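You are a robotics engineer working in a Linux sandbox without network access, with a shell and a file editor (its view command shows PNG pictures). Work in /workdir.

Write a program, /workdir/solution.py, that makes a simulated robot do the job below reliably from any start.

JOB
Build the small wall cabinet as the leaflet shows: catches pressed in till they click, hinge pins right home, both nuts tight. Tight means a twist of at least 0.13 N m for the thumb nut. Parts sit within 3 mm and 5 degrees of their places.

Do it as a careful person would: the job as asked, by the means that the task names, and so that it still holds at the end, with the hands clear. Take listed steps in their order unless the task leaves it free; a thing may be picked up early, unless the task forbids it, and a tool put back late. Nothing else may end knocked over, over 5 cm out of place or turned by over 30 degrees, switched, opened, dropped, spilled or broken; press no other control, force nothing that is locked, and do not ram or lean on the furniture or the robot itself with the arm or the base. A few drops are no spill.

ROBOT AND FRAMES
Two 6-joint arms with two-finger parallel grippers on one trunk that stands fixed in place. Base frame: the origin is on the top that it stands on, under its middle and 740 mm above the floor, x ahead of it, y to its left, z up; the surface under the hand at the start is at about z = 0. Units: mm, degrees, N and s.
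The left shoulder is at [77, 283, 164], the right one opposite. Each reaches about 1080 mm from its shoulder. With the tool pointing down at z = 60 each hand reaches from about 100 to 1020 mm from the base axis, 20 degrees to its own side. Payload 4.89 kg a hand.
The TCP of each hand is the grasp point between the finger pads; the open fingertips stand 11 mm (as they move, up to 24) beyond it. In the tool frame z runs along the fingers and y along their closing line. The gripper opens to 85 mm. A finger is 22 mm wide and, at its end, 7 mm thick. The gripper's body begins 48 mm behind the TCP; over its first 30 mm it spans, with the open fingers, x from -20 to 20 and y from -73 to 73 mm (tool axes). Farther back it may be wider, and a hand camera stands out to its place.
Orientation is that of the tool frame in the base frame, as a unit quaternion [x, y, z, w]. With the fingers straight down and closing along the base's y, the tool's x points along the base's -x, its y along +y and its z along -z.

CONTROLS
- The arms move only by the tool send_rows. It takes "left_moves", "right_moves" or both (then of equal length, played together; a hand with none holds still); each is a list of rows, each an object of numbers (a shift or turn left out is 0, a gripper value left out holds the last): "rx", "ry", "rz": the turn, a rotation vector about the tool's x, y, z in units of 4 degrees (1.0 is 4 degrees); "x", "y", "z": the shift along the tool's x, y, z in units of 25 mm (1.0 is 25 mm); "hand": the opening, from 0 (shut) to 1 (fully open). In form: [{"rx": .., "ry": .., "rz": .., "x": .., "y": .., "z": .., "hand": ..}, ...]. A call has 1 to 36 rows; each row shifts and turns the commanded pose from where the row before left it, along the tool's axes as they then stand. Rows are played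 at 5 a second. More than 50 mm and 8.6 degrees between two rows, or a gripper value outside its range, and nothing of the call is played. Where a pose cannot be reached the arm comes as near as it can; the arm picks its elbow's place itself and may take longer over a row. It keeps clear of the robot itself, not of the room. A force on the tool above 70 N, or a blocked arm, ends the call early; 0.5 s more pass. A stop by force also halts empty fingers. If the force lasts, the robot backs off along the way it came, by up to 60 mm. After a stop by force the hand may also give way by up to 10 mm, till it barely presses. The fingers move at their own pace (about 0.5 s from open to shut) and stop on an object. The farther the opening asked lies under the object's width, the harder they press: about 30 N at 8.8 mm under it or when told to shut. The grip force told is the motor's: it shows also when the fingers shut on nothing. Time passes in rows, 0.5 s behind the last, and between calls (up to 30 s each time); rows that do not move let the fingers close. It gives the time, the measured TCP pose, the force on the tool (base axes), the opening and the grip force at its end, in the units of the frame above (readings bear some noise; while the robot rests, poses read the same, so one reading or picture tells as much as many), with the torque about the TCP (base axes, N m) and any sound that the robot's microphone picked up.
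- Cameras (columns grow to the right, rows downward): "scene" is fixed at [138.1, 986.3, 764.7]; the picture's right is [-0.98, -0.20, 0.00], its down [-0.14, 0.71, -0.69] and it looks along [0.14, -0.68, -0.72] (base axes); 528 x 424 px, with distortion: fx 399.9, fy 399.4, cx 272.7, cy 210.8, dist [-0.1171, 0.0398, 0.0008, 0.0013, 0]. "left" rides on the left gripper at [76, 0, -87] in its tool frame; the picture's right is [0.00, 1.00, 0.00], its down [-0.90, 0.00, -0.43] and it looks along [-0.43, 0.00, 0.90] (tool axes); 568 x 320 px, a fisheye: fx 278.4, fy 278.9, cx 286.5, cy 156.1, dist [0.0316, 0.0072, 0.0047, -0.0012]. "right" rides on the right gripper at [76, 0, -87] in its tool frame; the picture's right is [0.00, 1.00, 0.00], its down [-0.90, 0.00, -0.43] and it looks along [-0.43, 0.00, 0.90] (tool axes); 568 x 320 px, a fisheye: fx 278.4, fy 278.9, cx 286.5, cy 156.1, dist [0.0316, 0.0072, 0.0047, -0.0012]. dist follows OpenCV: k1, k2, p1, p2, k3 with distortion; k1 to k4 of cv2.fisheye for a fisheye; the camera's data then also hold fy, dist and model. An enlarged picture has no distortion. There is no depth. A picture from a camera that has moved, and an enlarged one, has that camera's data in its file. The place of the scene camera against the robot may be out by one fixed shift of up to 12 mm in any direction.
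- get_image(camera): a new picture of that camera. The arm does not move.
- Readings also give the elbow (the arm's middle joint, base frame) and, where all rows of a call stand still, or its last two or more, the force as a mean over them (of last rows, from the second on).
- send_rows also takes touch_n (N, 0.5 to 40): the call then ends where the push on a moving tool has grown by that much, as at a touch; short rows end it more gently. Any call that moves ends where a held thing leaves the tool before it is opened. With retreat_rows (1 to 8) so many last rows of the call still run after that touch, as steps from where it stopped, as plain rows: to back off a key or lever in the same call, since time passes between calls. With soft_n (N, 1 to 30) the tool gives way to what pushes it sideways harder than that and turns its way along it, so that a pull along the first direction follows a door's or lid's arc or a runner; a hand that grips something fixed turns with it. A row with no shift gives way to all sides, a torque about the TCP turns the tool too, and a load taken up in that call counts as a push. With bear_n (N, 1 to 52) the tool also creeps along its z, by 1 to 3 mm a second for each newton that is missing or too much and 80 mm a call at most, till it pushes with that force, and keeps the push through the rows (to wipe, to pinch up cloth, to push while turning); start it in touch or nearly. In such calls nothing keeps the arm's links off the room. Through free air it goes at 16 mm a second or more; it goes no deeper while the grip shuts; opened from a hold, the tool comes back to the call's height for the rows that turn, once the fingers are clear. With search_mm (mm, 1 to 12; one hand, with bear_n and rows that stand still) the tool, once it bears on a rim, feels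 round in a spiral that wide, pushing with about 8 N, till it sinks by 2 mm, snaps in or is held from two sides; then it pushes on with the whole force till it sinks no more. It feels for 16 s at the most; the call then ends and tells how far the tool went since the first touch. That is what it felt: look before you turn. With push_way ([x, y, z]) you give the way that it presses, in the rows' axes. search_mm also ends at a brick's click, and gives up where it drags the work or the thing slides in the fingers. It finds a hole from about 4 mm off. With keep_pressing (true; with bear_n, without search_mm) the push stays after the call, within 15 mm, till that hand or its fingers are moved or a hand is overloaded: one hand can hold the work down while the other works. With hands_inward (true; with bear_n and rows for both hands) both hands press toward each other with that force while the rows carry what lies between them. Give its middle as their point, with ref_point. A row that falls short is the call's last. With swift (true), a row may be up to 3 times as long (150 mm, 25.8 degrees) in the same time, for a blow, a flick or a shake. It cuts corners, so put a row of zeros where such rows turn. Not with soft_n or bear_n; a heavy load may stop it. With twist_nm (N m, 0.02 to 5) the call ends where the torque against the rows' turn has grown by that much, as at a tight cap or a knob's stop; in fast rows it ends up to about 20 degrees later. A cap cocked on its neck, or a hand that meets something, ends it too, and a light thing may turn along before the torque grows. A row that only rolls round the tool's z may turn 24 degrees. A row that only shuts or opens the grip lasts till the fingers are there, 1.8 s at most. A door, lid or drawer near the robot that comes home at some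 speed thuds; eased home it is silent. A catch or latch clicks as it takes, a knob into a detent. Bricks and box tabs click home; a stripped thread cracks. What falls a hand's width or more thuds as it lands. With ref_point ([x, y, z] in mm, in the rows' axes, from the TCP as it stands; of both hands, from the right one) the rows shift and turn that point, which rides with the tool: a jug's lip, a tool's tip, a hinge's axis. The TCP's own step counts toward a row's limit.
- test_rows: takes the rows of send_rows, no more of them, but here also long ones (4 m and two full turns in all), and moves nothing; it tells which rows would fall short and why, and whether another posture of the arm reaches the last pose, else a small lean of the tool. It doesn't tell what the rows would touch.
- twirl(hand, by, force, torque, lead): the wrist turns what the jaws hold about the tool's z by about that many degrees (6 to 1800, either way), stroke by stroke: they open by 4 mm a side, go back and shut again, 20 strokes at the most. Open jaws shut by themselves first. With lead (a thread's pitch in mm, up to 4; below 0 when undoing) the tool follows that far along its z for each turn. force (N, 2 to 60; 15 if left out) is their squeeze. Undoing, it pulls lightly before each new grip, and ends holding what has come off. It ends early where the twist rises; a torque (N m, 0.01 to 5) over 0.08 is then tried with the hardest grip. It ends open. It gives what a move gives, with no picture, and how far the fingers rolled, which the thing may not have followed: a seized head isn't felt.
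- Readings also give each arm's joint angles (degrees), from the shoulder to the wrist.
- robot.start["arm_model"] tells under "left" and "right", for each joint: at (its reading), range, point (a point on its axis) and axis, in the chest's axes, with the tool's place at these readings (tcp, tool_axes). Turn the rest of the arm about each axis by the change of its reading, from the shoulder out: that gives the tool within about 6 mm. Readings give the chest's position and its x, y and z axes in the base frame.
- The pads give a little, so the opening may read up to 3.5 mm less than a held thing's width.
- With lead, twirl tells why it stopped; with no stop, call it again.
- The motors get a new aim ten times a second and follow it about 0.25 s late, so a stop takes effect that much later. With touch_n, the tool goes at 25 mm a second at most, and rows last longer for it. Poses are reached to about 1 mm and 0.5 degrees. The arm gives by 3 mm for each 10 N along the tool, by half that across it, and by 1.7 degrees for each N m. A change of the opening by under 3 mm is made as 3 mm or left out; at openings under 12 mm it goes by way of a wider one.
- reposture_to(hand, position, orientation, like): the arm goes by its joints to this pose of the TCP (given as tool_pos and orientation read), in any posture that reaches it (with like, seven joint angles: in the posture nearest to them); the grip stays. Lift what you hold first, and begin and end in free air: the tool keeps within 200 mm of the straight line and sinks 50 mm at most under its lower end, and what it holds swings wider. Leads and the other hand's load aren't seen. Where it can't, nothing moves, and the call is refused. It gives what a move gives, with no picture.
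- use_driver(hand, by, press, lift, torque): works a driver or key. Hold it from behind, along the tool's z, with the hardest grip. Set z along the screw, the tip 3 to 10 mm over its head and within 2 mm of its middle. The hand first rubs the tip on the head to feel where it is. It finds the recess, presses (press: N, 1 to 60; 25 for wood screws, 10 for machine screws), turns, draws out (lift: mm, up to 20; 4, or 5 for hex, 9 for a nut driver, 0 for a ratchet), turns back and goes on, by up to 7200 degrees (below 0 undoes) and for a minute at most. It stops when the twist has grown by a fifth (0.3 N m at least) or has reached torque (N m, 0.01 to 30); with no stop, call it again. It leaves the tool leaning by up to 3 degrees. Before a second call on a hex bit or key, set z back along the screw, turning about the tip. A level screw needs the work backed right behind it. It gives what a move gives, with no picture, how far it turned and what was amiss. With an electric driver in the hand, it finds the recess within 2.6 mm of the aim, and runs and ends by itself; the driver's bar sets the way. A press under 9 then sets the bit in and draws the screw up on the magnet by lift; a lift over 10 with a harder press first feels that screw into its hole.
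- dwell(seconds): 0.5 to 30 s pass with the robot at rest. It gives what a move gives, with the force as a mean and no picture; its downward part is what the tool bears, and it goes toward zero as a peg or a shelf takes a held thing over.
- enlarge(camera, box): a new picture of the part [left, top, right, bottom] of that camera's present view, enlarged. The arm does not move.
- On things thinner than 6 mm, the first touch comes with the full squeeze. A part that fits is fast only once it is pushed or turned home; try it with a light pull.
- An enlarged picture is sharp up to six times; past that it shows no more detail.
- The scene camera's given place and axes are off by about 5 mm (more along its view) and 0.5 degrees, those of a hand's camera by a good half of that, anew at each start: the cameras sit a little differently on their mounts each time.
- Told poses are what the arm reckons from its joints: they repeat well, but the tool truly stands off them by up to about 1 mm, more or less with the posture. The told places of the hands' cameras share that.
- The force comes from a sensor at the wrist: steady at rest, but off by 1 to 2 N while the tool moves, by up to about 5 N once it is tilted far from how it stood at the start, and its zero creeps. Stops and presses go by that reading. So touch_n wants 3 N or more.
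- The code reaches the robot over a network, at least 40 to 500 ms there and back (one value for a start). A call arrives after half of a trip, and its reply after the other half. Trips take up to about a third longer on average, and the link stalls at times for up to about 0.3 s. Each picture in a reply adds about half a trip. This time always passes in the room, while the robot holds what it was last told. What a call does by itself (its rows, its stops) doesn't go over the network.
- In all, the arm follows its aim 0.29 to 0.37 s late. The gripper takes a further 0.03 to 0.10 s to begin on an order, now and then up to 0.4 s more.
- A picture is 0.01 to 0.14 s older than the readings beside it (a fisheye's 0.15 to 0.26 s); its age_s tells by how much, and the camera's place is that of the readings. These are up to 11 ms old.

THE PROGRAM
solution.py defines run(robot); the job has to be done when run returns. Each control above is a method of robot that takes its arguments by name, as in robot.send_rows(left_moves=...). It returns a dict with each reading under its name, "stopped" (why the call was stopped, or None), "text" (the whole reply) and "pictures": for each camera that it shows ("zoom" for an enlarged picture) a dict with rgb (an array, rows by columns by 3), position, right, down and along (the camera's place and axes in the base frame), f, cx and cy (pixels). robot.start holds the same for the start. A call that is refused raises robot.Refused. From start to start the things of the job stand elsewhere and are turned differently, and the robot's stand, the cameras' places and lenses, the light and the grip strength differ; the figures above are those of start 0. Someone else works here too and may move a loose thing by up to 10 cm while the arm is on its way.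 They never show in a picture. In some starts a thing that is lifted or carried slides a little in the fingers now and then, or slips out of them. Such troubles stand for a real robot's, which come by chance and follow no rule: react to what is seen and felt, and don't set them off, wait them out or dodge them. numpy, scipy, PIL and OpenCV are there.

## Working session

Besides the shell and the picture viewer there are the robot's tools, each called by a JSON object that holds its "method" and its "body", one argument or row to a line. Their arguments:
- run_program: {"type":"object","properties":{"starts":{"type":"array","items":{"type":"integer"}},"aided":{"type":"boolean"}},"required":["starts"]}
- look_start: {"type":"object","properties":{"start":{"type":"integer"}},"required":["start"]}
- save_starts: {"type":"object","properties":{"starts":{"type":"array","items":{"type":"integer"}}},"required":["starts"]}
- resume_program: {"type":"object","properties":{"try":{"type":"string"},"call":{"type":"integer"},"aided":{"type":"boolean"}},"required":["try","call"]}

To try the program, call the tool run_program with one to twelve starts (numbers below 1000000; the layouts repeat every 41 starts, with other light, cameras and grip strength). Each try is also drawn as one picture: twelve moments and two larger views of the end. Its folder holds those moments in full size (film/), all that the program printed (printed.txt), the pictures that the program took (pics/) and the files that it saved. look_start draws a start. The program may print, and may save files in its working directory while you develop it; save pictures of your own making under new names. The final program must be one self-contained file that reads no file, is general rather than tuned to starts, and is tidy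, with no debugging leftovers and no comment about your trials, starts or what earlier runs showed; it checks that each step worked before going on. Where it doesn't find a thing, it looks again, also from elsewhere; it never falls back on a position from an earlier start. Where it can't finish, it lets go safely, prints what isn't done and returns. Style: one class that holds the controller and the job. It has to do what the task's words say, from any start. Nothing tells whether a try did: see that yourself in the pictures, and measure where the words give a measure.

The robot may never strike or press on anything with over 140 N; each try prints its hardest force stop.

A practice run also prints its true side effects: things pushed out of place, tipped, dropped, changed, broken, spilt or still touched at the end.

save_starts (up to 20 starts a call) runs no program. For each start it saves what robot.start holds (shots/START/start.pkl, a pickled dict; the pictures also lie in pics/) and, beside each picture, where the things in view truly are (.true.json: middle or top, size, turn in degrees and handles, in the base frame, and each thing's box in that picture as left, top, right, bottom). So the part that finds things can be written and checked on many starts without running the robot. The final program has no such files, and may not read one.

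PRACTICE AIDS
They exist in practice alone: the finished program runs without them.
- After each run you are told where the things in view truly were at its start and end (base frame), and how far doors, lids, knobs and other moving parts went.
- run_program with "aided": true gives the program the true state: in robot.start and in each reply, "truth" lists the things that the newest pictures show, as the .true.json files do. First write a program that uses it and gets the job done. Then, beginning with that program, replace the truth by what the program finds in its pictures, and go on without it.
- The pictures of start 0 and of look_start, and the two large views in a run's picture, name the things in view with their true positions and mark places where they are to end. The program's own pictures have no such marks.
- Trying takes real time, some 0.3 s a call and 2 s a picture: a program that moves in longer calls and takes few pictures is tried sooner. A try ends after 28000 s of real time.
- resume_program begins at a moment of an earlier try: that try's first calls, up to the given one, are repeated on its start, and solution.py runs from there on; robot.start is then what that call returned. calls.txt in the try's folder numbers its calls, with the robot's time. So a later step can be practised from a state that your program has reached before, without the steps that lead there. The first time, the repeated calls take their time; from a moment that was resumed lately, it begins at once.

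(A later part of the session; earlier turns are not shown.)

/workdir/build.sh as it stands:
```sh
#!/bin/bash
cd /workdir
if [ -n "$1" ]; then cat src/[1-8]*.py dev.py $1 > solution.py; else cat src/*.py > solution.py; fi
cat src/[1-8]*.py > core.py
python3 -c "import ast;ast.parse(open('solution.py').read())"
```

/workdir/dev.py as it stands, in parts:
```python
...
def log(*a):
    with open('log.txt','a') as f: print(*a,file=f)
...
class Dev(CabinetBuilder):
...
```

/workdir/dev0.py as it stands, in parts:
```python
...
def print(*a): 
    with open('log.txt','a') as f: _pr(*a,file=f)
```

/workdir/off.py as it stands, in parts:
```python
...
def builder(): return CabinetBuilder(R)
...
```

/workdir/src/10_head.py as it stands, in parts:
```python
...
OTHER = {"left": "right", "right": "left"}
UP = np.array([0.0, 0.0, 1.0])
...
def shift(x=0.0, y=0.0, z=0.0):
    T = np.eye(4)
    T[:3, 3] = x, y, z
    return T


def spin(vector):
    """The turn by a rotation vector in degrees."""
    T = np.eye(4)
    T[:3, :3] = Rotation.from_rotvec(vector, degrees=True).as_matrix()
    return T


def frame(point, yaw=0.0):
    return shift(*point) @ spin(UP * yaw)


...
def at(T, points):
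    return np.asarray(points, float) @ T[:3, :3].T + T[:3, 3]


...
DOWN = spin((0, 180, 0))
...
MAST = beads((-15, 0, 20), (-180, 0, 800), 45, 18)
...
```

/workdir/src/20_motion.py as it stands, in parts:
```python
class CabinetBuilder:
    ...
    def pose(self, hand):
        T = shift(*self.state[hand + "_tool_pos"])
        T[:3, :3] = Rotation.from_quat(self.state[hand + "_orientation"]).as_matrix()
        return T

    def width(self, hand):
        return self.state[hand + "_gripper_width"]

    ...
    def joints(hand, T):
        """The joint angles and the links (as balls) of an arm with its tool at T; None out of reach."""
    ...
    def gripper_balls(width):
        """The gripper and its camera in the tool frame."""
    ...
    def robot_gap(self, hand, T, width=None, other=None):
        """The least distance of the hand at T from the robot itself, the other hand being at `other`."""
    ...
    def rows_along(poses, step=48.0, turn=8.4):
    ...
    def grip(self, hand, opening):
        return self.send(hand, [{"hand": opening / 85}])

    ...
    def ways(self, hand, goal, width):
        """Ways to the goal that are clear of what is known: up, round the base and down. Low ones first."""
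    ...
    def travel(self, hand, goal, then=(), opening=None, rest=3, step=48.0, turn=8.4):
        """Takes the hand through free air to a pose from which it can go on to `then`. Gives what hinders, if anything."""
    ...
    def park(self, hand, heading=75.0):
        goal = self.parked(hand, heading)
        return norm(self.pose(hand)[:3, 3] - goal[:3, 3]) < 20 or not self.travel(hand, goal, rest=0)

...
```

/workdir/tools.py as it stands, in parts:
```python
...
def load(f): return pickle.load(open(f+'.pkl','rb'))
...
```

```bash
cd /workdir; sed -n '/== rail 1/,$p' runs/019_start12/log.txt | cut -c1-230; grep -h "grip\|LOST" runs/019_start*/log.txt | cut -c1-100 | head -70 | paste - - 
```

```text
== rail 1 at call 202, 384 s, cpu 70
#204 pick rail left 705 lean 0 at [-0.  0. 18.]
#205 rail examine [(np.float64(5.5), np.float64(0.78), array([ 370.3, -258.1,   21.9]), np.float64(20.5), np.float64(0.0)), (np.float64(7.9), np.float64(0.89), array([ 367.7, -258.7,    4.1]), np.float64(20.3), np.float64(0.0))]
  #209 398s send_ l touch_n=6 [367.4, -259.5, 29.8] F [0.5, 0.7, 0.0] T [-0.03, 0.01, 0.01] w 22.0 | stopped in row 8 (left hand): touch; 
#209   grip 22.0 [0.5 0.7 0. ] [ 0.55 -0.63 -4.8 ]
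#211 SETBACK rail 1 the grip missed the rail
#214 pick rail left 698 lean 0 at [-0.  0. 18.]
#215 rail examine [(np.float64(4.8), np.float64(0.68), array([ 394.8, -323.7,   22. ]), np.float64(20.5), np.float64(0.0)), (np.float64(7.3), np.float64(0.88), array([ 392.2, -324.6,    4.1]), np.float64(20.4), np.float64(0.0))]
  #219 416s send_ l touch_n=6 [392.7, -324.9, 29.8] F [-0.1, 0.7, 0.8] T [-0.07, -0.06, 0.01] w 22.0 | stopped in row 7 (left hand): touch; 
#219   grip 22.0 [-0.1  0.7  0.8] [-0.32 -0.47 -4.8 ]
#221 SETBACK rail 1 the grip missed the rail
#224 pick rail left 662 lean 0 at [-0.  0. 18.]
#225 rail examine [(np.float64(4.9), np.float64(0.78), array([ 382.7, -291.2,   22. ]), np.float64(20.3), np.float64(0.0)), (np.float64(7.5), np.float64(0.86), array([ 380. , -291.8,    4.1]), np.float64(20.4), np.float64(0.0))]
  #229 433s send_ l touch_n=6 [382.5, -291.3, 39.2] F [0.1, 1.2, -0.4] T [-0.16, -0.02, 0.01] w 22.0 | 
#230   grip 7.6 [-0.2  1.1 -0.2] [ 0.2  -0.05  0.26]
#235 cabinet 0.71 0.94 [413.75 116.94   0.15] -88.44
  #241 454s send_ l touch_n=5.0 [410.6, 224.5, 91.3] F [0.0, 0.2, -0.2] T [-0.01, -0.04, 0.02] w 7.6 | stopped in row 6 (left hand): touch; 
#241   short -0.3
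== rail 2 at call 245, 459 s, cpu 74
#245 SETBACK rail 2 no hand can take the rail
#246 SETBACK rail 2 no hand can take the rail
#246 SETBACK rail 2 no hand can take the rail
#246 SETBACK rail 2 no hand can take the rail
== clearing the left hand at call 247, 463 s, cpu 75
== clearing the right hand at call 250, 469 s, cpu 75
== end 469 s, cpu 75
#56   grip 14.0 [ 0.7  1.2 -0.9] [-0.28 -0.12  0.24]	#77   grip 13.7 [ 3.2  4.3 -2.1] [ 0.06 -0.38  1.18]
#97   grip 14.0 [-0.3  0.3  0.3] [-0.66  0.01  0.37]	#137   grip 14.0 [-0.2  0.3  1.6] [ 0.38  0.04 -0.16]
#158   grip 13.7 [ 2.9  4.7 -2.6] [-0.19  0.18  0.08]	#176   grip 14.0 [0.1 0.3 0.6] [ 0.25 -0.41  0.57]
#201   grip 6.1 [-0.5  0.1  0.6] [-0.32  0.26  0.07]	#231   grip 6.1 [0.2 0.4 0.6] [ 0.03 -0.28  0.1 ]
#255   grip 6.1 [0.  0.5 1.3] [0.17 0.2  0.2 ]	#280   grip 7.6 [0.6 1.  0.6] [-0.13  0.03  0.06]
#302   grip 22.3 [0.6 0.5 2.1] [-0.6  -0.15 -4.7 ]	#304 SETBACK rail 2 the grip missed the rail
#314   grip 22.0 [0.2 0.8 1.5] [-0.16 -0.45 -4.  ]	#316 SETBACK rail 2 the grip missed the rail
#55   grip 14.0 [-0.7 -0.5 -0.1] [ 0.37  0.08 -0.23]	#82   grip 14.0 [-0.6 -0.5  0. ] [ 0.12 -0.22 -0.4 ]
#102   grip 14.0 [0.1 6.  0.9] [ 0.15 -0.29 -0.54]	#120   grip 14.0 [-0.4  0.6 -0.3] [0.01 0.26 0.37]
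#143   grip 6.0 [-0.1  0.4  0.1] [-0.23 -0.39  0.65]	#166   grip 6.0 [-0.2  0.3 -0.1] [ 0.41 -0.3  -0.43]
#188   grip 6.0 [-0.8  0.6 -0.3] [ 0.02 -0.2   0.07]	#209   grip 22.0 [0.5 0.7 0. ] [ 0.55 -0.63 -4.8 ]
#211 SETBACK rail 1 the grip missed the rail	#219   grip 22.0 [-0.1  0.7  0.8] [-0.32 -0.47 -4.8 ]
#221 SETBACK rail 1 the grip missed the rail	#230   grip 7.6 [-0.2  1.1 -0.2] [ 0.2  -0.05  0.26]
#52   grip 13.9 [-0.3 -0.1  0.6] [ 0.32 -0.11  0.07]	#70   grip 13.5 [0.7 0.9 0.7] [-0.34 -0.38  0.35]
#94   grip 13.9 [-0.3 -0.5  1.1] [0.13 0.33 0.07]	#121   grip 13.9 [0.  0.1 0.6] [ 0.52 -0.55 -0.46]
#140   grip 13.5 [-1.3 -0.7  1.4] [-0.63  0.07  0.09]	#163   grip 13.9 [0.2 0.3 1.1] [-0.19 -0.5   0.07]
#187   grip 5.9 [0.3 0.  0.7] [-0.68 -0.25 -0.13]	#209   grip 5.9 [-0.9 -0.2  1. ] [-0.4  -0.02  0.24]
#231   grip 5.9 [-1.7 -0.2  0.9] [-0.05 -0.42  0.07]	#252   grip 21.1 [ 0.1 -0.7  2.7] [-0.25 -0.09 -5.1 ]
#254 SETBACK rail 1 the grip missed the rail	#268   grip 22.1 [-0.9  0.7  1.8] [-0.41  0.14 -5.2 ]
#270 SETBACK rail 1 the grip missed the rail	#278   grip 22.1 [-1.2  0.4  1.4] [-0.15 -0.32 -5.2 ]
#280 SETBACK rail 1 the grip missed the rail	#52   grip 13.7 [ 0.   0.3 -0.5] [-0.15  0.4   0.37]
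#57   grip 14.0 [-1.   0.8 -0.3] [ 0.21 -0.03  0.57]	#55   grip 13.5 [-0.1 -0.2  0.4] [ 0.13 -0.08  0.37]
#78   grip 14.0 [ 0.  -0.1  0. ] [-0.12  0.33  0.02]	#103   grip 13.5 [-1.3 -0.3  0.2] [-0.27  0.4   0.27]
#121   grip 13.5 [0.1 0.  0.2] [-0.28  0.2  -0.04]	#145   grip 6.0 [ 0.2 -0.8  0.1] [ 0.2  -0.29  0.05]
#175   grip 6.0 [-0.4  0.2  0.5] [-0.63 -0.31  0.48]	#198   grip 6.0 [-0.2  0.2  0.1] [-0.06 -0.35 -0.68]
#223   grip 22.0 [ 0.4 -0.3  1.4] [-0.1   0.03 -5.  ]	#225 SETBACK rail 1 the grip missed the rail
#233   grip 22.0 [-0.1 -1.   1.3] [-0.24  0.5  -4.9 ]	#235 SETBACK rail 1 the grip missed the rail
#243   grip 22.0 [ 0.  -0.6  0.8] [ 0.24  0.3  -5.  ]	#245 SETBACK rail 1 the grip missed the rail
#65   grip 14.0 [ 2.1 -0.7  0. ] [0.11 0.27 0.3 ]	#83   grip 14.0 [ 0.1 -0.4  0. ] [-0.64  0.41  0.17]
#110   grip 20.7 [ 0.3 -0.7  0.6] [-0.23 -0.25 -0.5 ]	#133   grip 13.7 [-0.2 -0.5 -0.1] [ 0.17  0.25 -0.02]
#151   grip 13.7 [ 1.3 -0.4  0.4] [-0.5  -0.12  0.91]	#394   grip 14.0 [ 0.7 -1.  -0.1] [-0.35 -0.03  0.13]
#418   grip 13.7 [0.2 0.1 0. ] [ 0.14 -0.03 -0.22]	#443   grip 5.9 [ 0.2 -0.1  0.2] [-0.07  0.13  0.42]
#485   grip 5.9 [ 0.5 -0.2  0.8] [0.04 0.47 0.11]	#511   grip 5.9 [-0.5 -0.4  0. ] [0.33 0.27 0.08]
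#533   grip 21.8 [0.  0.8 1.5] [ 0.06  0.3  -4.8 ]	#535 SETBACK rail 1 the grip missed the rail
#543   grip 21.8 [0.6 0.1 0.7] [-0.17  0.45 -4.9 ]	#545 SETBACK rail 1 the grip missed the rail
```

```bash
cd /workdir && cat > lg.sh <<'EOF'
#!/bin/bash
# lg.sh run from to : condensed log
sed -n "/$2/,/${3:-NEVER}/p" runs/$1/log.txt | sed -E 's/np\.float64\(([^)]*)\)/\1/g; s/array\(//g; s/ +/ /g; s/stopped in row [0-9]+ \((left|right) hand\): //; s/send_ //; s/, /,/g' | grep -v " stock " | cut -c1-${W:-210}
EOF
chmod +x lg.sh; ./lg.sh 019_start9 "== catch 2"
```

```text
== catch 2 at call 72,118 s,cpu 60
#74 pick lying catch right 634 lean 50 at [18. 0. 18.]
#75 lying catch examine [(0.9,0.77,[103.6,70.7,6.9]),41.6,0.0)]
 #79 130s r touch_n=6 [116.5,82.6,25.0] F [-2.5,2.5,0.0] T [-0.26,-0.26,0.44] w 28.3 | 
#80 grip 14.0 [-2.3 2. -0.5] [ 0.02 0.34 -0.13]
 #84 136s r [161.5,102.5,96.5] F [-1.8,2.3,-0.5] T [-0.29,-0.16,0.34] w 0.0 | the held thing left the tool; the commanded pose is now the measured one
#84 LOST lying catch [161.5 102.5 96.5]
#84 SETBACK catch 2 the lying catch slipped out of the fingers
#112 pick lying catch right 674 lean 20 at [ 2. 0. 20.]
#113 lying catch examine [(1.7,0.15,[110.7,123.6,7. ]),-83.0,0.0)]
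 #117 222s r touch_n=6 [111.4,121.8,27.2] F [-0.6,0.6,0.6] T [-0.05,-0.08,0.06] w 28.3 | 
#118 grip 14.0 [-0.4 0.7 0.4] [-0.02 -0.51 0.32]
 #126 236s r touch_n=3.5 [180.7,-75.8,27.1] F [-0.3,0.4,1.1] T [0.0,-0.04,0.03] w 14.0 | touch; 
#126 down -0.07
#134 pick lying catch left 637 lean 50 at [18. 0. 18.]
#135 lying catch examine [(2.4,0.43,[180.1,-71.6,7. ]),-87.9,-0.0)]
 #139 269s l touch_n=6 [180.9,-89.3,24.6] F [1.0,1.5,-2.2] T [0.11,0.07,0.17] w 27.6 | 
#140 grip 14.0 [ 0.8 1.6 -2.2] [-0.44 0.24 0.03]
 #153 296s l touch_n=3.5 [217.7,-137.1,27.2] F [0.6,2.9,-0.5] T [-0.28,0.02,-0.08] w 14.0 | 
#153 down -1.07
#157 pick standing catch left 715 lean 0 at [-3. 0. 24.]
#158 standing catch examine []
#158 SETBACK catch 2 the standing catch was not where it had been seen
#185 pick lying catch left 729 lean 0 at [ 4. -0. 18.]
#186 lying catch examine [(2.0,0.73,[ 232.3,-129.2,6.9]),44.5,0.0)]
 #191 390s l touch_n=6 [234.6,-126.3,25.4] F [0.0,-0.1,-0.3] T [0.01,0.0,0.0] w 27.9 | 
#192 grip 13.3 [ 0. 0.1 -0.4] [ 0.17 -0.49 -0.07]
 #202 408s l touch_n=3.5 [178.1,-71.7,25.3] F [-0.5,-0.2,0.2] T [0.02,-0.07,0.0] w 13.3 | touch; 
#202 down -0.15
#208 pick lying catch right 617 lean 50 at [18. 0. 18.]
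#209 lying catch examine [(1.1,0.7,[179.3,-74. ,6.9]),120.0,0.2)]
 #213 434s r touch_n=6 [170.9,-58.3,24.9] F [-0.1,-0.1,-1.2] T [-0.12,-0.07,0.07] w 28.3 | 
#214 grip 13.7 [-0.1 0.2 -1.3] [-0.16 -0.53 -0.22]
 #226 460s r touch_n=3.5 [129.9,-32.2,29.7] F [-1.5,1.2,0.3] T [-0.18,-0.17,0.19] w 13.7 | touch; 
#226 down 1.41
#232 pick standing catch left 715 lean 0 at [-3. 0. 24.]
#233 standing catch examine [(0.4,0.38,[129.4,-50. ,10.5]),0.0,0.0)]
 #237 486s l touch_n=6 [130.1,-47.1,33.9] F [0.0,0.3,-1.2] T [-0.04,0.01,0.0] w 27.9 | 
#238 grip 14.0 [-0.3 0.4 -1.3] [-0.04 -0.11 0.26]
#243 cabinet 0.72 0.93 [415.59 180.77 0.32] -91.52
 #249 502s l touch_n=6 [502.7,253.8,96.5] F [-0.5,0.0,-0.1] T [0.04,-0.02,0.01] w 14.0 | heard: snap / touch; 
#249 short -0.24 [-0.1 0.32 0.24]
== shelf 1 at call 253,506 s,cpu 139
#255 pick shelf right 727 lean 0 at [-0. 0. 38.]
#256 shelf examine [(0.9,1.0,[410.5,-74. ,42.2]),5.2,0.0)]
 #260 522s r touch_n=6 [410.6,-74.1,79.3] F [-0.9,-0.7,2.8] T [0.1,-0.14,0.01] w 20.4 | 
#261 grip 6.0 [-0.3 -0.8 2.4] [-0.08 -0.11 0.94]
#268 cabinet 0.81 0.96 [415.58 180.68 0.37] -91.58
 #273 544s r touch_n=5.0 [417.3,226.8,79.4] F [-0.9,0.1,2.4] T [0.02,-0.23,0.02] w 6.0 | touch; 
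#273 short -0.21
== shelf 2 at call 277,549 s,cpu 140
#282 pick shelf left 733 lean 0 at [-0. 0. 38.]
#283 shelf examine [(1.1,1.0,[ 413.3,-108.8,42.2]),5.2,0.0)]
 #288 576s l touch_n=6 [413.9,-109.1,80.6] F [0.1,-0.3,-1.0] T [0.04,0.01,0.0] w 20.4 | 
#289 grip 6.0 [-0.2 -0.3 -0.6] [-0.58 -0.31 -0.21]
#294 cabinet 0.82 0.96 [415.21 180.86 0.79] -91.49
 #299 594s l touch_n=5.0 [415.4,135.2,80.5] F [-0.5,0.0,-0.2] T [-0.03,0.02,-0.02] w 6.0 | touch; 
#299 short -0.67
== divider at call 303,598 s,cpu 141
#305 pick divider right 733 lean 0 at [-0. 0. 31.]
#306 divider examine [(2.3,0.89,[407.6,-39.2,35. ]),5.2,0.0)]
 #310 613s r touch_n=6 [407.9,-38.8,65.6] F [-1.1,0.2,2.3] T [-0.05,-0.18,0.02] w 20.0 | 
#311 grip 6.0 [-1.5 0.5 2.8] [-0.26 0.41 0.47]
 #313 616s r [407.5,-39.4,169.6] F [-0.8,-0.4,1.8] T [0.04,-0.13,0.01] w 0.0 | the held thing left the tool; the commanded pose is now the measured one
#313 LOST divider [407.5 -39.4 169.6]
#313 SETBACK divider the divider slipped out of the fingers
#337 pick divider left 732 lean 0 at [-0. 0. 31.]
#338 divider examine []
#338 SETBACK divider the divider was not where it had been seen
#382 pick divider left 732 lean 0 at [-0. 0. 31.]
#383 divider examine []
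#383 SETBACK divider the divider was not where it had been seen
#427 pick divider left 732 lean 0 at [-0. 0. 31.]
#428 divider examine []
#428 SETBACK divider the divider was not where it had been seen
== clearing the left hand at call 430,936 s,cpu 300
== clearing the right hand at call 433,940 s,cpu 300
== end 940 s,cpu 300
```

View /workdir/runs/019_start9/film.png

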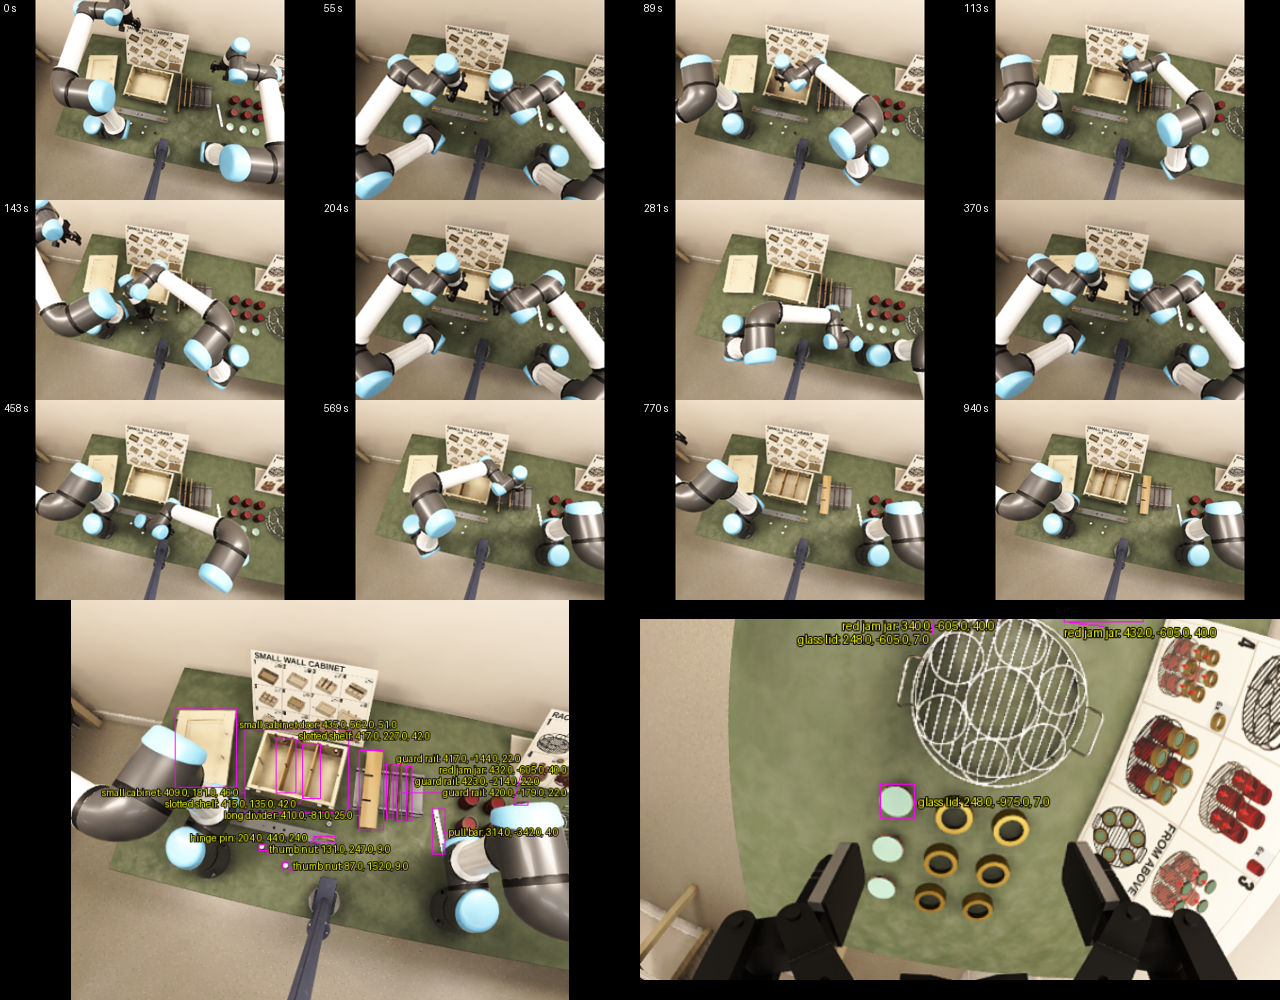

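```bash
cd /workdir && W=170 ./lg.sh 019_start5 "== making" "== shelf 2" | awk '!/ test /{print} / test /{n++; if(n<8||n%25==0) print} END{print n" tests"}'; echo; W=170 ./lg.sh 019_start20 "== shelf 1" "== divider"; W=170 ./lg.sh 019_start2 "== catch 2" | head -20;  W=170 ./lg.sh 019_start17 "== catch 2" | head
```

```text
== making room at call 43,97 s,cpu 59
#43 room 27.4
#43 pull [-14.64 0. 0. ] 17.636233624846184
 #46 106s r touch_n=5.0 [216.5,114.0,89.2] F [0.3,-0.1,-0.3] T [0.03,0.04,0.01] w 33.9 | 
#53 cabinet 0.84 1.0 [347.79 97.53 0.92] 3.98
== catch 1 at call 54,120 s,cpu 59
#58 pick lying catch left 613 lean 50 at [18. 0. 18.]
#59 lying catch examine [(4.8,0.68,[117.9,188.3,6.9]),-104.1,0.0)]
 #64 148s l touch_n=6 [114.0,171.5,24.9] F [2.2,-0.9,0.2] T [0.05,0.29,0.33] w 27.7 | 
#65 grip 14.0 [ 2.1 -0.7 0. ] [0.11 0.27 0.3 ]
 #73 169s l touch_n=3.5 [117.1,-137.6,28.8] F [1.1,-0.4,0.1] T [0.09,0.14,0.17] w 14.0 | touch; 
#73 down 1.09
#77 pick standing catch left 711 lean 0 at [-3. 0. 24.]
#78 standing catch examine [(0.5,0.41,[ 129.9,-125.6,10.5]),0.0,0.0)]
 #82 188s l touch_n=6 [130.9,-123.4,34.0] F [-0.1,-0.4,-0.2] T [0.05,-0.01,0.01] w 27.7 | 
#83 grip 14.0 [ 0.1 -0.4 0. ] [-0.64 0.41 0.17]
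#88 cabinet 0.7 0.99 [347.97 97.83 0.03] 4.03
 #94 211s l touch_n=6 [455.1,191.3,103.9] F [0.2,-0.1,1.0] T [0.07,0.0,0.0] w 14.0 | touch; 
 #95 214s l bear_n=12 search_mm=3.5 [454.2,191.9,96.7] F [0.1,-1.1,0.9] T [0.14,0.0,0.01] w 14.0 | the left tool went since the first touch: [-0.7,0.6,-7.2] / heard: snap
#95 short 7.36 [-0.73 0.42 -0.16]
== catch 2 at call 99,220 s,cpu 61
#104 pick lying catch right 631 lean 35 at [ 0. 8. 20.]
#105 lying catch examine [(3.4,0.92,[ 60.1,221.6,7. ]),-105.1,0.0)]
 #109 249s r touch_n=6 [68.1,219.3,27.3] F [0.3,-0.6,0.6] T [0.07,0.03,0.02] w 33.5 | 
#110 grip 20.7 [ 0.3 -0.7 0.6] [-0.23 -0.25 -0.5 ]
 #118 267s r touch_n=3.5 [137.5,-121.0,27.0] F [-0.2,-0.5,3.1] T [0.07,0.05,0.01] w 20.7 | 
#118 down -0.2
#123 SETBACK catch 2 no hand can bring the lying catch
#126 pick lying catch left 710 lean 0 at [ 3. 0. 18.]
#127 lying catch examine [(1.8,0.83,[ 129.1,-126.8,6.9]),-59.5,0.0)]
 #132 312s l touch_n=6 [130.9,-129.5,25.2] F [0.1,-0.4,-0.3] T [0.08,0.03,0.01] w 27.7 | 
#133 grip 13.7 [-0.2 -0.5 -0.1] [ 0.17 0.25 -0.02]
 #141 330s l touch_n=3.5 [133.7,-200.0,25.2] F [-0.3,-0.2,0.9] T [0.04,-0.03,0.01] w 13.7 | touch; 
#141 down -0.2
#145 pick lying catch left 615 lean 50 at [18. 0. 18.]
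#146 lying catch examine [(1.3,0.77,[ 131.5,-199.4,7. ]),-0.1,-0.2)]
 #150 347s l touch_n=6 [148.7,-199.7,23.9] F [1.7,-3.6,1.6] T [0.2,0.02,-0.38] w 28.5 | 
#151 grip 13.7 [ 1.3 -0.4 0.4] [-0.5 -0.12 0.91]
 #159 369s l touch_n=3.5 [504.9,-142.1,29.1] F [1.8,-0.5,0.6] T [0.03,0.26,0.19] w 13.7 | touch; 
#159 down 1.46
 #162 test right hand would fall short: row 19,20,21 (row 19: the arm would meet the other arm; short by 285.0 mm and 5.0 degrees; no clear posture reaches the last pose 
 #163 test right hand would fall short: row 20,21,22 (row 20: the arm would meet the other arm; short by 278.0 mm and 0.0 degrees; no clear posture reaches the last pose 
 #164 test right hand would fall short: row 19,20,21 (row 19: the arm would meet the other arm; short by 283.0 mm and 3.0 degrees; no clear posture reaches the last pose 
 #165 test right hand would fall short: row 20,21,22 (row 20: the arm would meet the other arm; short by 278.0 mm and 0.0 degrees; no clear posture reaches the last pose 
 #166 test right hand would fall short: row 19,20,21 (row 19: the arm would meet the other arm; short by 285.0 mm and 5.0 degrees; no clear posture reaches the last pose 
 #167 test right hand would fall short: row 20,21,22 (row 20: the arm would meet the other arm; short by 278.0 mm and 0.0 degrees; no clear posture reaches the last pose 
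 #168 test right hand would fall short: row 19,20,21 (row 19: the arm would meet the other arm; short by 283.0 mm and 3.0 degrees; no clear posture reaches the last pose 
 #186 test right hand would fall short: row 19,20,21 (row 19: the arm would meet the other arm; short by 285.0 mm and 6.0 degrees; no clear posture reaches the last pose 
 #211 test right hand would fall short: row 20,21,22 (row 20: the arm would meet the other arm; short by 277.0 mm and 0.0 degrees; no clear posture reaches the last pose 
 #236 test right hand would fall short: row 19,20,21 (row 19: the arm would meet the other arm; short by 282.0 mm and 6.0 degrees; no clear posture reaches the last pose 
 #261 test right hand would fall short: row 21,22 (row 21: the arm would meet the other arm; short by 277.0 mm and 0.0 degrees; no clear posture reaches the last pose fro
 #286 test right hand would fall short: row 20,21,22 (row 20: the arm would meet the other arm; short by 285.0 mm and 7.0 degrees; no clear posture reaches the last pose 
#289 SETBACK catch 2 no hand can take the standing catch
 #290 459s l [504.4,-191.5,130.3] F [1.1,-0.9,-0.4] T [0.13,0.22,0.14] w 22.6 | left hand out of reach,approached as far as the arm can: row 3 (row 3: joint 3 at its end 
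 #312 test right hand would fall short: row 17,18,19,20,21,22 (row 17: the arm would meet the other arm; short by 32.0 mm and 0.0 degrees; no clear posture reaches the la
 #337 test right hand would fall short: row 17,18,19,20,21 (row 17: the arm would meet the other arm; short by 62.0 mm and 7.0 degrees; no clear posture reaches the last 
 #362 test right hand would fall short: row 18,19,20,21,22 (row 18: the arm would meet the other arm; short by 55.0 mm and 1.0 degrees; no clear posture reaches the last 
#388 pick standing catch left 610 lean 35 at [ 8. 0. 22.]
#389 standing catch examine [(0.2,0.38,[ 505.1,-125.2,10.5]),0.0,0.0)]
 #393 530s l touch_n=6 [502.9,-133.3,32.2] F [0.7,-0.6,-0.5] T [0.13,0.13,0.09] w 27.7 | 
#394 grip 14.0 [ 0.7 -1. -0.1] [-0.35 -0.03 0.13]
 #403 552s l touch_n=3.5 [263.7,275.0,32.3] F [0.2,-0.2,0.3] T [-0.03,0.07,-0.07] w 14.0 | touch; 
#403 down -0.01
#410 pick standing catch right 715 lean 0 at [-3. 0. 24.]
#411 standing catch examine [(0.7,0.38,[255.3,275.7,10.5]),0.1,0.1)]
 #417 596s r touch_n=6 [254.5,272.7,34.4] F [0.1,0.0,-0.1] T [-0.02,0.02,-0.01] w 29.6 | 
#418 grip 13.7 [0.2 0.1 0. ] [ 0.14 -0.03 -0.22]
#423 cabinet 0.77 0.95 [347.54 97.75 0.49] 4.04
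 #431 618s r touch_n=6 [266.1,177.4,97.4] F [0.4,0.1,0.3] T [0.01,0.08,0.01] w 13.7 | heard: snap / touch; 
#431 short 0.01 [-0.34 0.62 -0.01]
== shelf 1 at call 435,623 s,cpu 123
#437 pick shelf right 722 lean 0 at [-0. 0. 38.]
#438 shelf examine [(3.1,0.94,[ 314.2,-103.4,42.2]),-1.0,0.0)]
 #442 638s r touch_n=6 [314.3,-103.3,80.0] F [0.3,-0.3,0.0] T [0.02,0.06,0.01] w 19.5 | 
#443 grip 5.9 [ 0.2 -0.1 0.2] [-0.07 0.13 0.42]
#448 cabinet 0.82 0.98 [347.52 97.4 0.9 ] 4.13
 #456 666s r touch_n=5.0 [301.8,95.1,86.3] F [0.3,-0.4,0.6] T [0.03,0.04,0.0] w 5.9 | touch; 
#456 short 5.65
 #457 684s r bear_n=8.0 search_mm=3.5 [300.6,95.3,85.2] F [2.4,-4.2,7.8] T [-0.16,-0.07,0.11] w 5.9 | the right tool went since the first touch: [-1.3,0.4,-1.0]
 #458 685s r touch_n=7.0 [300.5,95.6,84.7] F [1.1,0.3,-0.8] T [0.0,0.03,0.05] w 5.9 | touch; 
#458 short 4.05 [-1.55 1.03 -4.04]
 #459 703s r bear_n=8.0 search_mm=3.5 [298.9,96.3,83.7] F [1.4,-3.6,8.3] T [-0.02,0.08,-0.21] w 5.9 | the right tool went since the first touch: [-1.8,0.6,-1.0]
 #460 704s r touch_n=7.0 [299.1,96.5,83.4] F [0.1,0.0,0.6] T [0.0,0.06,-0.03] w 5.9 | touch; 
#460 short 2.75 [-2.54 2.36 -2.73]
#461 SETBACK shelf 1 the shelf did not go in
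#465 cabinet 0.81 0.97 [345.06 99.41 0.88] 3.83
 #470 723s r touch_n=5.0 [299.3,97.1,83.0] F [0.2,-0.1,1.0] T [-0.03,0.04,0.02] w 5.9 | touch; 
#470 short 2.37
== shelf 2 at call 474,729 s,cpu 125
224 tests

== shelf 1 at call 136,237 s,cpu 63
#139 pick shelf right 728 lean 0 at [-0. 0. 38.]
#140 shelf examine [(1.8,1.0,[ 444. ,-131. ,42.2]),9.1,0.0)]
 #144 255s r touch_n=6 [443.8,-131.3,80.2] F [0.4,-0.7,0.1] T [0.09,0.07,0.02] w 20.5 | 
#145 grip 6.0 [ 0.2 -0.8 0.1] [ 0.2 -0.29 0.05]
#152 cabinet 0.81 0.98 [424.13 201.99 0.28] -72.32
 #159 281s r touch_n=5.0 [410.3,246.1,80.3] F [0.0,-0.9,3.5] T [0.16,-0.03,0.01] w 6.0 | 
#159 short -0.11
== shelf 2 at call 163,286 s,cpu 65
#169 pick shelf left 733 lean 0 at [-0. 0. 38.]
#170 shelf examine [(1.8,1.0,[ 449. ,-165.9,42.2]),9.1,0.0)]
 #174 313s l touch_n=6 [449.7,-166.1,79.8] F [-0.3,0.0,0.2] T [0.0,-0.05,0.01] w 20.5 | 
#175 grip 6.0 [-0.4 0.2 0.5] [-0.63 -0.31 0.48]
#180 cabinet 0.81 0.96 [424.26 201.48 0.64] -72.33
 #185 331s l touch_n=5.0 [438.9,157.8,80.1] F [-0.1,-0.1,0.3] T [0.01,-0.06,0.01] w 6.0 | touch; 
#185 short -0.24
== divider at call 189,335 s,cpu 66
== catch 2 at call 72,124 s,cpu 56
 #73 test right hand would fall short: row 22,23,24 (row 22: the arm would meet the other arm; short by 4.0 mm and 0.0 degrees; another posture of the arm reaches the las
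 #74 test right hand would fall short: row 14,15,16 (row 14: the arm would meet the other arm; short by 11.0 mm and 0.0 degrees; another posture of the arm reaches the la
 #75 test right hand would fall short: row 23,24,25 (row 23: the arm would meet the other arm; short by 5.0 mm and 0.0 degrees; another posture of the arm reaches the las
 #76 test right hand would fall short: row 15 (row 15: the arm would meet the other arm; short by 5.0 mm and 0.0 degrees; another posture of the arm reaches the last pose
 #77 test right hand would fall short: row 22,23,24 (row 22: the arm would meet the other arm; short by 4.0 mm and 0.0 degrees; another posture of the arm reaches the las
 #78 test right hand would fall short: row 14,15,16 (row 14: the arm would meet the other arm; short by 11.0 mm and 0.0 degrees; another posture of the arm reaches the la
 #79 test right hand would fall short: row 23,24,25 (row 23: the arm would meet the other arm; short by 5.0 mm and 0.0 degrees; another posture of the arm reaches the las
 #80 test right hand would fall short: row 15 (row 15: the arm would meet the other arm; short by 5.0 mm and 0.0 degrees; another posture of the arm reaches the last pose
 #81 test right hand would fall short: row 22,23,24 (row 22: the arm would meet the other arm; short by 4.0 mm and 0.0 degrees; another posture of the arm reaches the las
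 #82 test right hand would fall short: row 14,15,16 (row 14: the arm would meet the other arm; short by 11.0 mm and 0.0 degrees; another posture of the arm reaches the la
 #83 test right hand would fall short: row 23,24,25 (row 23: the arm would meet the other arm; short by 5.0 mm and 0.0 degrees; another posture of the arm reaches the las
 #84 test right hand would fall short: row 15 (row 15: the arm would meet the other arm; short by 5.0 mm and 0.0 degrees; another posture of the arm reaches the last pose
#84 SETBACK catch 2 no hand can take the lying catch
 #86 test right hand would fall short: row 22,23,24 (row 22: the arm would meet the other arm; short by 5.0 mm and 0.0 degrees; another posture of the arm reaches the las
 #87 test right hand would fall short: row 14,15,16 (row 14: the arm would meet the other arm; short by 6.0 mm and 0.0 degrees; another posture of the arm reaches the las
 #88 test right hand would fall short: row 22,23,24,25 (row 22: the arm would meet the other arm; short by 7.0 mm and 4.0 degrees; another posture of the arm reaches the 
 #89 test right hand would fall short: row 14,15,16 (row 14: the arm would meet the other arm; short by 4.0 mm and 0.0 degrees; another posture of the arm reaches the las
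 #90 test right hand would fall short: row 22,23,24 (row 22: the arm would meet the other arm; short by 5.0 mm and 0.0 degrees; another posture of the arm reaches the las
 #91 test right hand would fall short: row 14,15,16 (row 14: the arm would meet the other arm; short by 6.0 mm and 0.0 degrees; another posture of the arm reaches the las
== catch 2 at call 67,113 s,cpu 56
 #70 test right hand would fall short: row 13 (row 13: the arm would meet the robot's body; short by 34.0 mm and 0.0 degrees; no clear posture reaches the last pose from 
 #71 test right hand would fall short: row 14 (row 14: the arm would meet the robot's body; short by 34.0 mm and 0.0 degrees; no clear posture reaches the last pose from 
 #72 test right hand would fall short: row 14 (row 14: the arm would meet the robot's body; short by 34.0 mm and 0.0 degrees; no clear posture reaches the last pose from 
 #73 test right hand would fall short: row 15 (row 15: the arm would meet the robot's body; short by 34.0 mm and 0.0 degrees; no clear posture reaches the last pose from 
#73 SETBACK catch 2 no hand can take the lying catch
 #75 test right hand would fall short: row 13 (row 13: the arm would meet the robot's body; short by 34.0 mm and 0.0 degrees; no clear posture reaches the last pose from 
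 #76 test right hand would fall short: row 14 (row 14: the arm would meet the robot's body; short by 34.0 mm and 0.0 degrees; no clear posture reaches the last pose from 
 #77 test right hand would fall short: row 14 (row 14: the arm would meet the robot's body; short by 34.0 mm and 0.0 degrees; no clear posture reaches the last pose from 
 #78 test right hand would fall short: row 15 (row 15: the arm would meet the robot's body; short by 34.0 mm and 0.0 degrees; no clear posture reaches the last pose from 
```

```bash
cd /workdir && cat > e6.py <<'EOF'

import re
def run(robot):
    s=Dev(robot); seed=int(abs(robot.start['left_tool_pos'][0]*10))%1000; rng=np.random.default_rng(seed); out=[]
    def sample(hand,lo,hi):
        p=rng.uniform(lo,hi); lean=rng.choice([0,0,20,35,50]); a=rng.uniform(0,2*np.pi)
        return shift(*p)@spin(lean*np.array([np.cos(a),np.sin(a),0]))@spin(UP*rng.uniform(-180,180))@DOWN
    def probe(hand,lo,hi,n,w):
        s.grip(hand,w); done=0
        for _ in range(n*60):
            B=sample(hand,lo,hi)
            g=s.robot_gap(hand,B,w)
            if not -25<g<5: continue
            a=rng.uniform(0,2*np.pi); d=np.array([np.cos(a),np.sin(a),rng.uniform(0,.6)])
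            L=[l for l in (50,75,100,130) if s.robot_gap(hand,shift(*d*l)@B,w)>50]
            if not L: continue
            A=shift(*d*L[0])@B
            way=next(s.ways(hand,A,w),None)
            if way is None: continue
            pre=way[len(way)//7::len(way)//7+1]+[A]; fine=[shift(*d*L[0]*(1-i/24))@B for i in range(1,25)]
            rows=s.rows_along([s.pose(hand),*pre,*fine],2000,170)
            if len(rows)!=len(pre)+24: continue
            try: t=s.robot.test_rows(**{hand+'_moves':rows})['text']
            except s.robot.Refused: continue
            out.append(dict(hand=hand,poses=pre+fine,npre=len(pre),text=t,w=w,other=s.pose(OTHER[hand]),ow=s.width(OTHER[hand])))
            done+=1
            if done>=n: break
        pickle.dump(out,open('probe.pkl','wb')); log(hand,done,s.state['clock'])
    s.park('right',75)
    s.travel('left',frame((420,330,330))@DOWN)
    probe('left',(40,150,20),(330,640,60),50,28)
    probe('left',(0,-250,20),(260,150,120),25,28)
    for h,r in ((75,450),(120,450),(160,450),(160,700)):
        log(h,r,s.travel('left',frame((60,420,340),h)@shift(r,-134,0)@DOWN))
        s.travel('right',frame((400,0,330),60)@DOWN)
        probe('right',(40,150,20),(330,600,120),28,28)
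    probe('right',(0,-150,20),(200,300,60),25,28)
EOF
./build.sh e6.py
```

```text
(no output)
```

{"method": "run_program", "body": {
  "starts": [12,17]
}}

```text
start 12: the program ran to its end; ended at 132 s after 239 calls; force stops 0; side effects: none; picture: runs/020_start12/film.png
truly, at the start (base frame, mm): small cabinet middle [408.0, 117.0, 46.0], turned -88.0 degrees; slotted shelf middle [345.0, -192.0, 42.0], turned 20.0 degrees; slotted shelf middle [358.0, -225.0, 42.0], turned 20.0 degrees; long divider middle [333.0, -160.0, 35.0], turned 20.0 degrees; guard rail middle [370.0, -258.0, 22.0], turned -70.0 degrees; guard rail middle [382.0, -291.0, 22.0], turned -70.0 degrees; guard rail middle [394.0, -324.0, 22.0], turned -70.0 degrees; small cabinet door middle [447.0, 510.0, 51.0], turned -160.0 degrees; hinge pin middle [231.0, 285.0, 24.0], turned 17.0 degrees; spacer middle [358.0, 303.0, 10.0], turned 82.0 degrees; hinge pin middle [244.0, -36.0, 24.0], turned 167.0 degrees; spacer middle [168.0, 144.0, 10.0], turned 2.0 degrees; pull bar middle [406.0, -356.0, 22.0], turned 20.0 degrees; magnet catch middle [237.0, 143.0, 12.0], turned -88.0 degrees; thumb nut middle [108.0, 239.0, 9.0], turned 78.0 degrees; magnet catch middle [150.0, 202.0, 7.0], turned 47.0 degrees
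truly, at the end (base frame, mm): small cabinet middle [408.0, 117.0, 46.0], turned -88.0 degrees; slotted shelf middle [345.0, -192.0, 42.0], turned 20.0 degrees; slotted shelf middle [358.0, -225.0, 42.0], turned 20.0 degrees; long divider middle [333.0, -160.0, 35.0], turned 20.0 degrees; guard rail middle [370.0, -258.0, 22.0], turned -70.0 degrees; guard rail middle [382.0, -291.0, 22.0], turned -70.0 degrees; guard rail middle [394.0, -324.0, 22.0], turned -70.0 degrees; small cabinet door middle [447.0, 510.0, 51.0], turned -160.0 degrees; hinge pin middle [231.0, 285.0, 24.0], turned 17.0 degrees; spacer middle [358.0, 303.0, 10.0], turned 82.0 degrees; hinge pin middle [244.0, -36.0, 24.0], turned 167.0 degrees; spacer middle [168.0, 144.0, 10.0], turned 2.0 degrees; pull bar middle [406.0, -356.0, 22.0], turned 20.0 degrees; magnet catch middle [237.0, 143.0, 12.0], turned -88.0 degrees; thumb nut middle [108.0, 239.0, 9.0], turned 78.0 degrees; magnet catch middle [150.0, 202.0, 7.0], turned 47.0 degrees

start 17: the program ran to its end; ended at 96 s after 237 calls; force stops 0; side effects: none; picture: runs/020_start17/film.png
truly, at the start (base frame, mm): small cabinet middle [437.0, 191.0, 46.0], turned -91.0 degrees; slotted shelf middle [407.0, -57.0, 42.0], turned -6.0 degrees; slotted shelf middle [404.0, -92.0, 42.0], turned -6.0 degrees; long divider middle [411.0, -23.0, 35.0], turned -6.0 degrees; guard rail middle [400.0, -127.0, 22.0], turned -96.0 degrees; guard rail middle [396.0, -162.0, 22.0], turned -96.0 degrees; guard rail middle [392.0, -197.0, 22.0], turned -96.0 degrees; small cabinet door middle [388.0, 534.0, 51.0], turned 173.0 degrees; hinge pin middle [215.0, 333.0, 24.0], turned 15.0 degrees; spacer middle [137.0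, 143.0, 10.0], turned -150.0 degrees; hinge pin middle [215.0, 11.0, 24.0], turned 165.0 degrees; spacer middle [219.0, -134.0, 10.0], turned 80.0 degrees; pull bar middle [438.0, -267.0, 4.0], turned -4.0 degrees; magnet catch middle [148.0, 374.0, 7.0], turned -147.0 degrees; thumb nut middle [133.0, 192.0, 9.0], turned -165.0 degrees; magnet catch middle [215.0, 154.0, 12.0], turned -90.0 degrees
truly, at the end (base frame, mm): small cabinet middle [437.0, 191.0, 46.0], turned -91.0 degrees; slotted shelf middle [407.0, -57.0, 42.0], turned -6.0 degrees; slotted shelf middle [404.0, -92.0, 42.0], turned -6.0 degrees; long divider middle [411.0, -23.0, 35.0], turned -6.0 degrees; guard rail middle [400.0, -127.0, 22.0], turned -96.0 degrees; guard rail middle [396.0, -162.0, 22.0], turned -96.0 degrees; guard rail middle [392.0, -197.0, 22.0], turned -96.0 degrees; small cabinet door middle [388.0, 534.0, 51.0], turned 173.0 degrees; hinge pin middle [215.0, 333.0, 24.0], turned 15.0 degrees; spacer middle [137.0, 143.0, 10.0], turned -150.0 degrees; hinge pin middle [215.0, 11.0, 24.0], turned 165.0 degrees; spacer middle [219.0, -134.0, 10.0], turned 80.0 degrees; pull bar middle [438.0, -267.0, 4.0], turned -4.0 degrees; magnet catch middle [148.0, 374.0, 7.0], turned -147.0 degrees; thumb nut middle [133.0, 192.0, 9.0], turned -165.0 degrees; magnet catch middle [215.0, 154.0, 12.0], turned -90.0 degrees
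```

```bash
cd /workdir && cat runs/020_start12/log.txt | cut -c1-200; cat > t4.py <<'EOF'
from off import *
import re, collections
s=builder()
D=sum((pickle.load(open(f,'rb')) for f in glob.glob('runs/020_*/probe.pkl')),[])
NAMES=['col']*5+['sh']*4+['up']*10+['elb']*3+['fore']*9+['w1']*4+['w2']*3+['w3']*4
def balls(h,T,w):
    a=s.joints(h,T); g=s.gripper_balls(w); 
    return np.vstack([*a[1:],np.c_[at(T,g[:,:3]),g[:,3]]]),NAMES+['body']*3+['cam']*3+['fing']*(len(g)-6),a[0]
res=collections.defaultdict(list); rec=[]
for d in D:
    m=re.search(r'\(row (\d+): ([^;]*);',d['text'])
    if not m: k,why=len(d['poses']),'ok'
    else: k,why=int(m.group(1))-1,m.group(2)
    if why!='ok' and k<=d['npre']: res['early '+why].append(k-d['npre']); continue
    T=d['poses'][min(k,len(d['poses'])-1)]
    if s.joints(d['hand'],T) is None: res['noik '+why].append(0); continue
    A,na,q=balls(d['hand'],T,d['w']); O,no,_=balls(OTHER[d['hand']],d['other'],d['ow'])
    def near(A,na,B,nb):
        G=cdist(A[:,:3],B[:,:3])-A[:,None,3]-B[None,:,3]; i,j=np.unravel_index(G.argmin(),G.shape); return G[i,j],na[i],nb[j]
    c=dict(other=near(A[9:],na[9:],O,no),mast=near(A[11:],na[11:],MAST,['m%d'%i for i in range(18)]),own=near(A[31:],na[31:],A[:19],na[:19]))
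    key='other' if 'other' in why else min(('mast','own'),key=lambda k:c[k][0]) if why!='ok' else min(c,key=lambda k:c[k][0])
    if q[2]>136 and key=='own': res[why,'bend'].append(round(q[2])); continue
    res[why,key,c[key][1],c[key][2] if key!='mast' else ''].append(round(c[key][0])); rec.append((why,key,c[key],d,T))
for k,v in sorted(res.items(),key=str): print(k,sorted(v))
pickle.dump(rec,open('rec.pkl','wb'))
EOF
python3 t4.py
```

```text
left 50 10.4
left 25 30.5
75 450 None
right 28 53.6
120 450 None
right 28 72.6
160 450 None
right 28 90.9
160 700 None
right 28 108.7
right 25 122.0
early the arm would meet the other arm [-4, -4, -3, -3, -2, -2, -2, -2, -2, -2, -2, -2, -2, -2, -2, -2, -2, -2, -1]
("the arm would meet the robot's body", 'bend') [146]
("the arm would meet the robot's body", 'mast', 'body', '') [19]
("the arm would meet the robot's body", 'mast', 'cam', '') [-12, -9, -9, -6, -3, 6, 7]
("the arm would meet the robot's body", 'mast', 'elb', '') [33, 35, 37, 41, 44, 46, 48, 49, 54, 58, 59, 60, 60, 61, 61, 61, 62, 62, 63, 79, 80, 83, 83, 84, 86, 86, 89, 91, 92, 97, 102, 102, 104, 106, 107, 110]
("the arm would meet the robot's body", 'mast', 'fing', '') [0, 0, 3, 3, 4, 5, 7, 8, 12, 15, 16, 16, 19, 20, 21, 24]
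("the arm would meet the robot's body", 'mast', 'up', '') [103, 106]
("the arm would meet the robot's body", 'mast', 'w1', '') [-7, -5, -4, -2, 0, 1, 1, 1, 2, 4, 5, 5, 5, 5, 6, 6, 7, 8, 8, 9, 9, 10, 10, 10, 11, 11, 11, 12, 13, 13, 19, 75]
("the arm would meet the robot's body", 'mast', 'w2', '') [-5, 4]
("the arm would meet the robot's body", 'mast', 'w3', '') [6, 11]
('ok', 'bend') [142, 142, 142, 142, 142, 142, 142, 142, 142, 143, 143, 143, 143, 143, 143, 143, 143, 143, 144, 144, 144, 144, 144, 144, 144, 144, 144, 144, 144, 144, 144, 145, 145, 145, 145, 145, 145, 145, 145, 145, 145, 145, 145, 145, 145, 145, 145, 145, 145, 146, 146, 146, 146, 146, 146, 146, 146, 146, 146, 146, 147, 147, 147, 147, 147, 147, 147, 147, 147, 147, 147, 147, 147, 147, 147, 147, 147, 147, 148, 148, 148, 148, 148, 148, 148, 148, 148, 148, 148, 148, 148, 148, 148, 149, 149, 149, 149, 149, 149, 149, 149, 149, 149, 149]
('ok', 'mast', 'body', '') [17, 99]
('ok', 'mast', 'cam', '') [3, 72, 108, 127]
('ok', 'mast', 'fing', '') [12, 36, 47, 48, 53, 66, 78, 80, 80, 97, 102, 112, 118, 121]
('ok', 'mast', 'w1', '') [-3, -1, 1, 1, 2, 3, 4, 4]
('ok', 'mast', 'w3', '') [34, 85, 104]
('ok', 'other', 'cam', 'col') [-2]
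('the arm would meet the other arm', 'other', 'body', 'col') [32, 32]
('the arm would meet the other arm', 'other', 'body', 'sh') [26, 31, 34, 35, 38, 41, 45]
('the arm would meet the other arm', 'other', 'cam', 'col') [-5, -4, -2, -1, -1, 0, 1, 2, 2, 4, 4, 4, 4, 6, 7, 7, 8, 8, 9, 9, 12, 12, 12, 12, 13, 13, 14, 14, 15, 18, 18]
('the arm would meet the other arm', 'other', 'cam', 'sh') [2, 3, 5, 6, 7, 10, 10, 11, 11, 11, 11, 11, 12, 14, 14, 15, 18, 20, 22, 25, 25]
('the arm would meet the other arm', 'other', 'cam', 'up') [14, 19, 22, 25, 29]
('the arm would meet the other arm', 'other', 'fing', 'col') [2, 9, 10, 11, 11, 11, 11, 12, 12, 13, 14, 14, 14, 14, 14, 15, 15, 15, 15, 16, 16, 17, 17, 17, 17, 17, 17, 17, 18, 18, 18, 18, 19, 19, 21, 22, 24, 26, 27, 30, 32, 37]
('the arm would meet the other arm', 'other', 'fing', 'sh') [7, 16, 16, 17, 18, 19, 21, 21, 21, 22, 22, 23, 23, 23, 24, 25, 26, 27, 32, 33, 33]
('the arm would meet the other arm', 'other', 'fing', 'up') [35]
('the arm would meet the other arm', 'other', 'w2', 'col') [4, 7, 11, 16, 26]
('the arm would meet the other arm', 'other', 'w2', 'sh') [25]
('the arm would meet the other arm', 'other', 'w2', 'up') [1, 24]
('the arm would meet the other arm', 'other', 'w3', 'col') [3, 4, 7, 8, 11, 13, 13, 14, 24, 24, 28, 29, 32, 34]
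('the arm would meet the other arm', 'other', 'w3', 'sh') [26]
('the arm would meet the other arm', 'other', 'w3', 'up') [-1, 3, 4, 4, 4, 4, 8, 12, 12, 13, 22, 26, 32, 32, 36]
```

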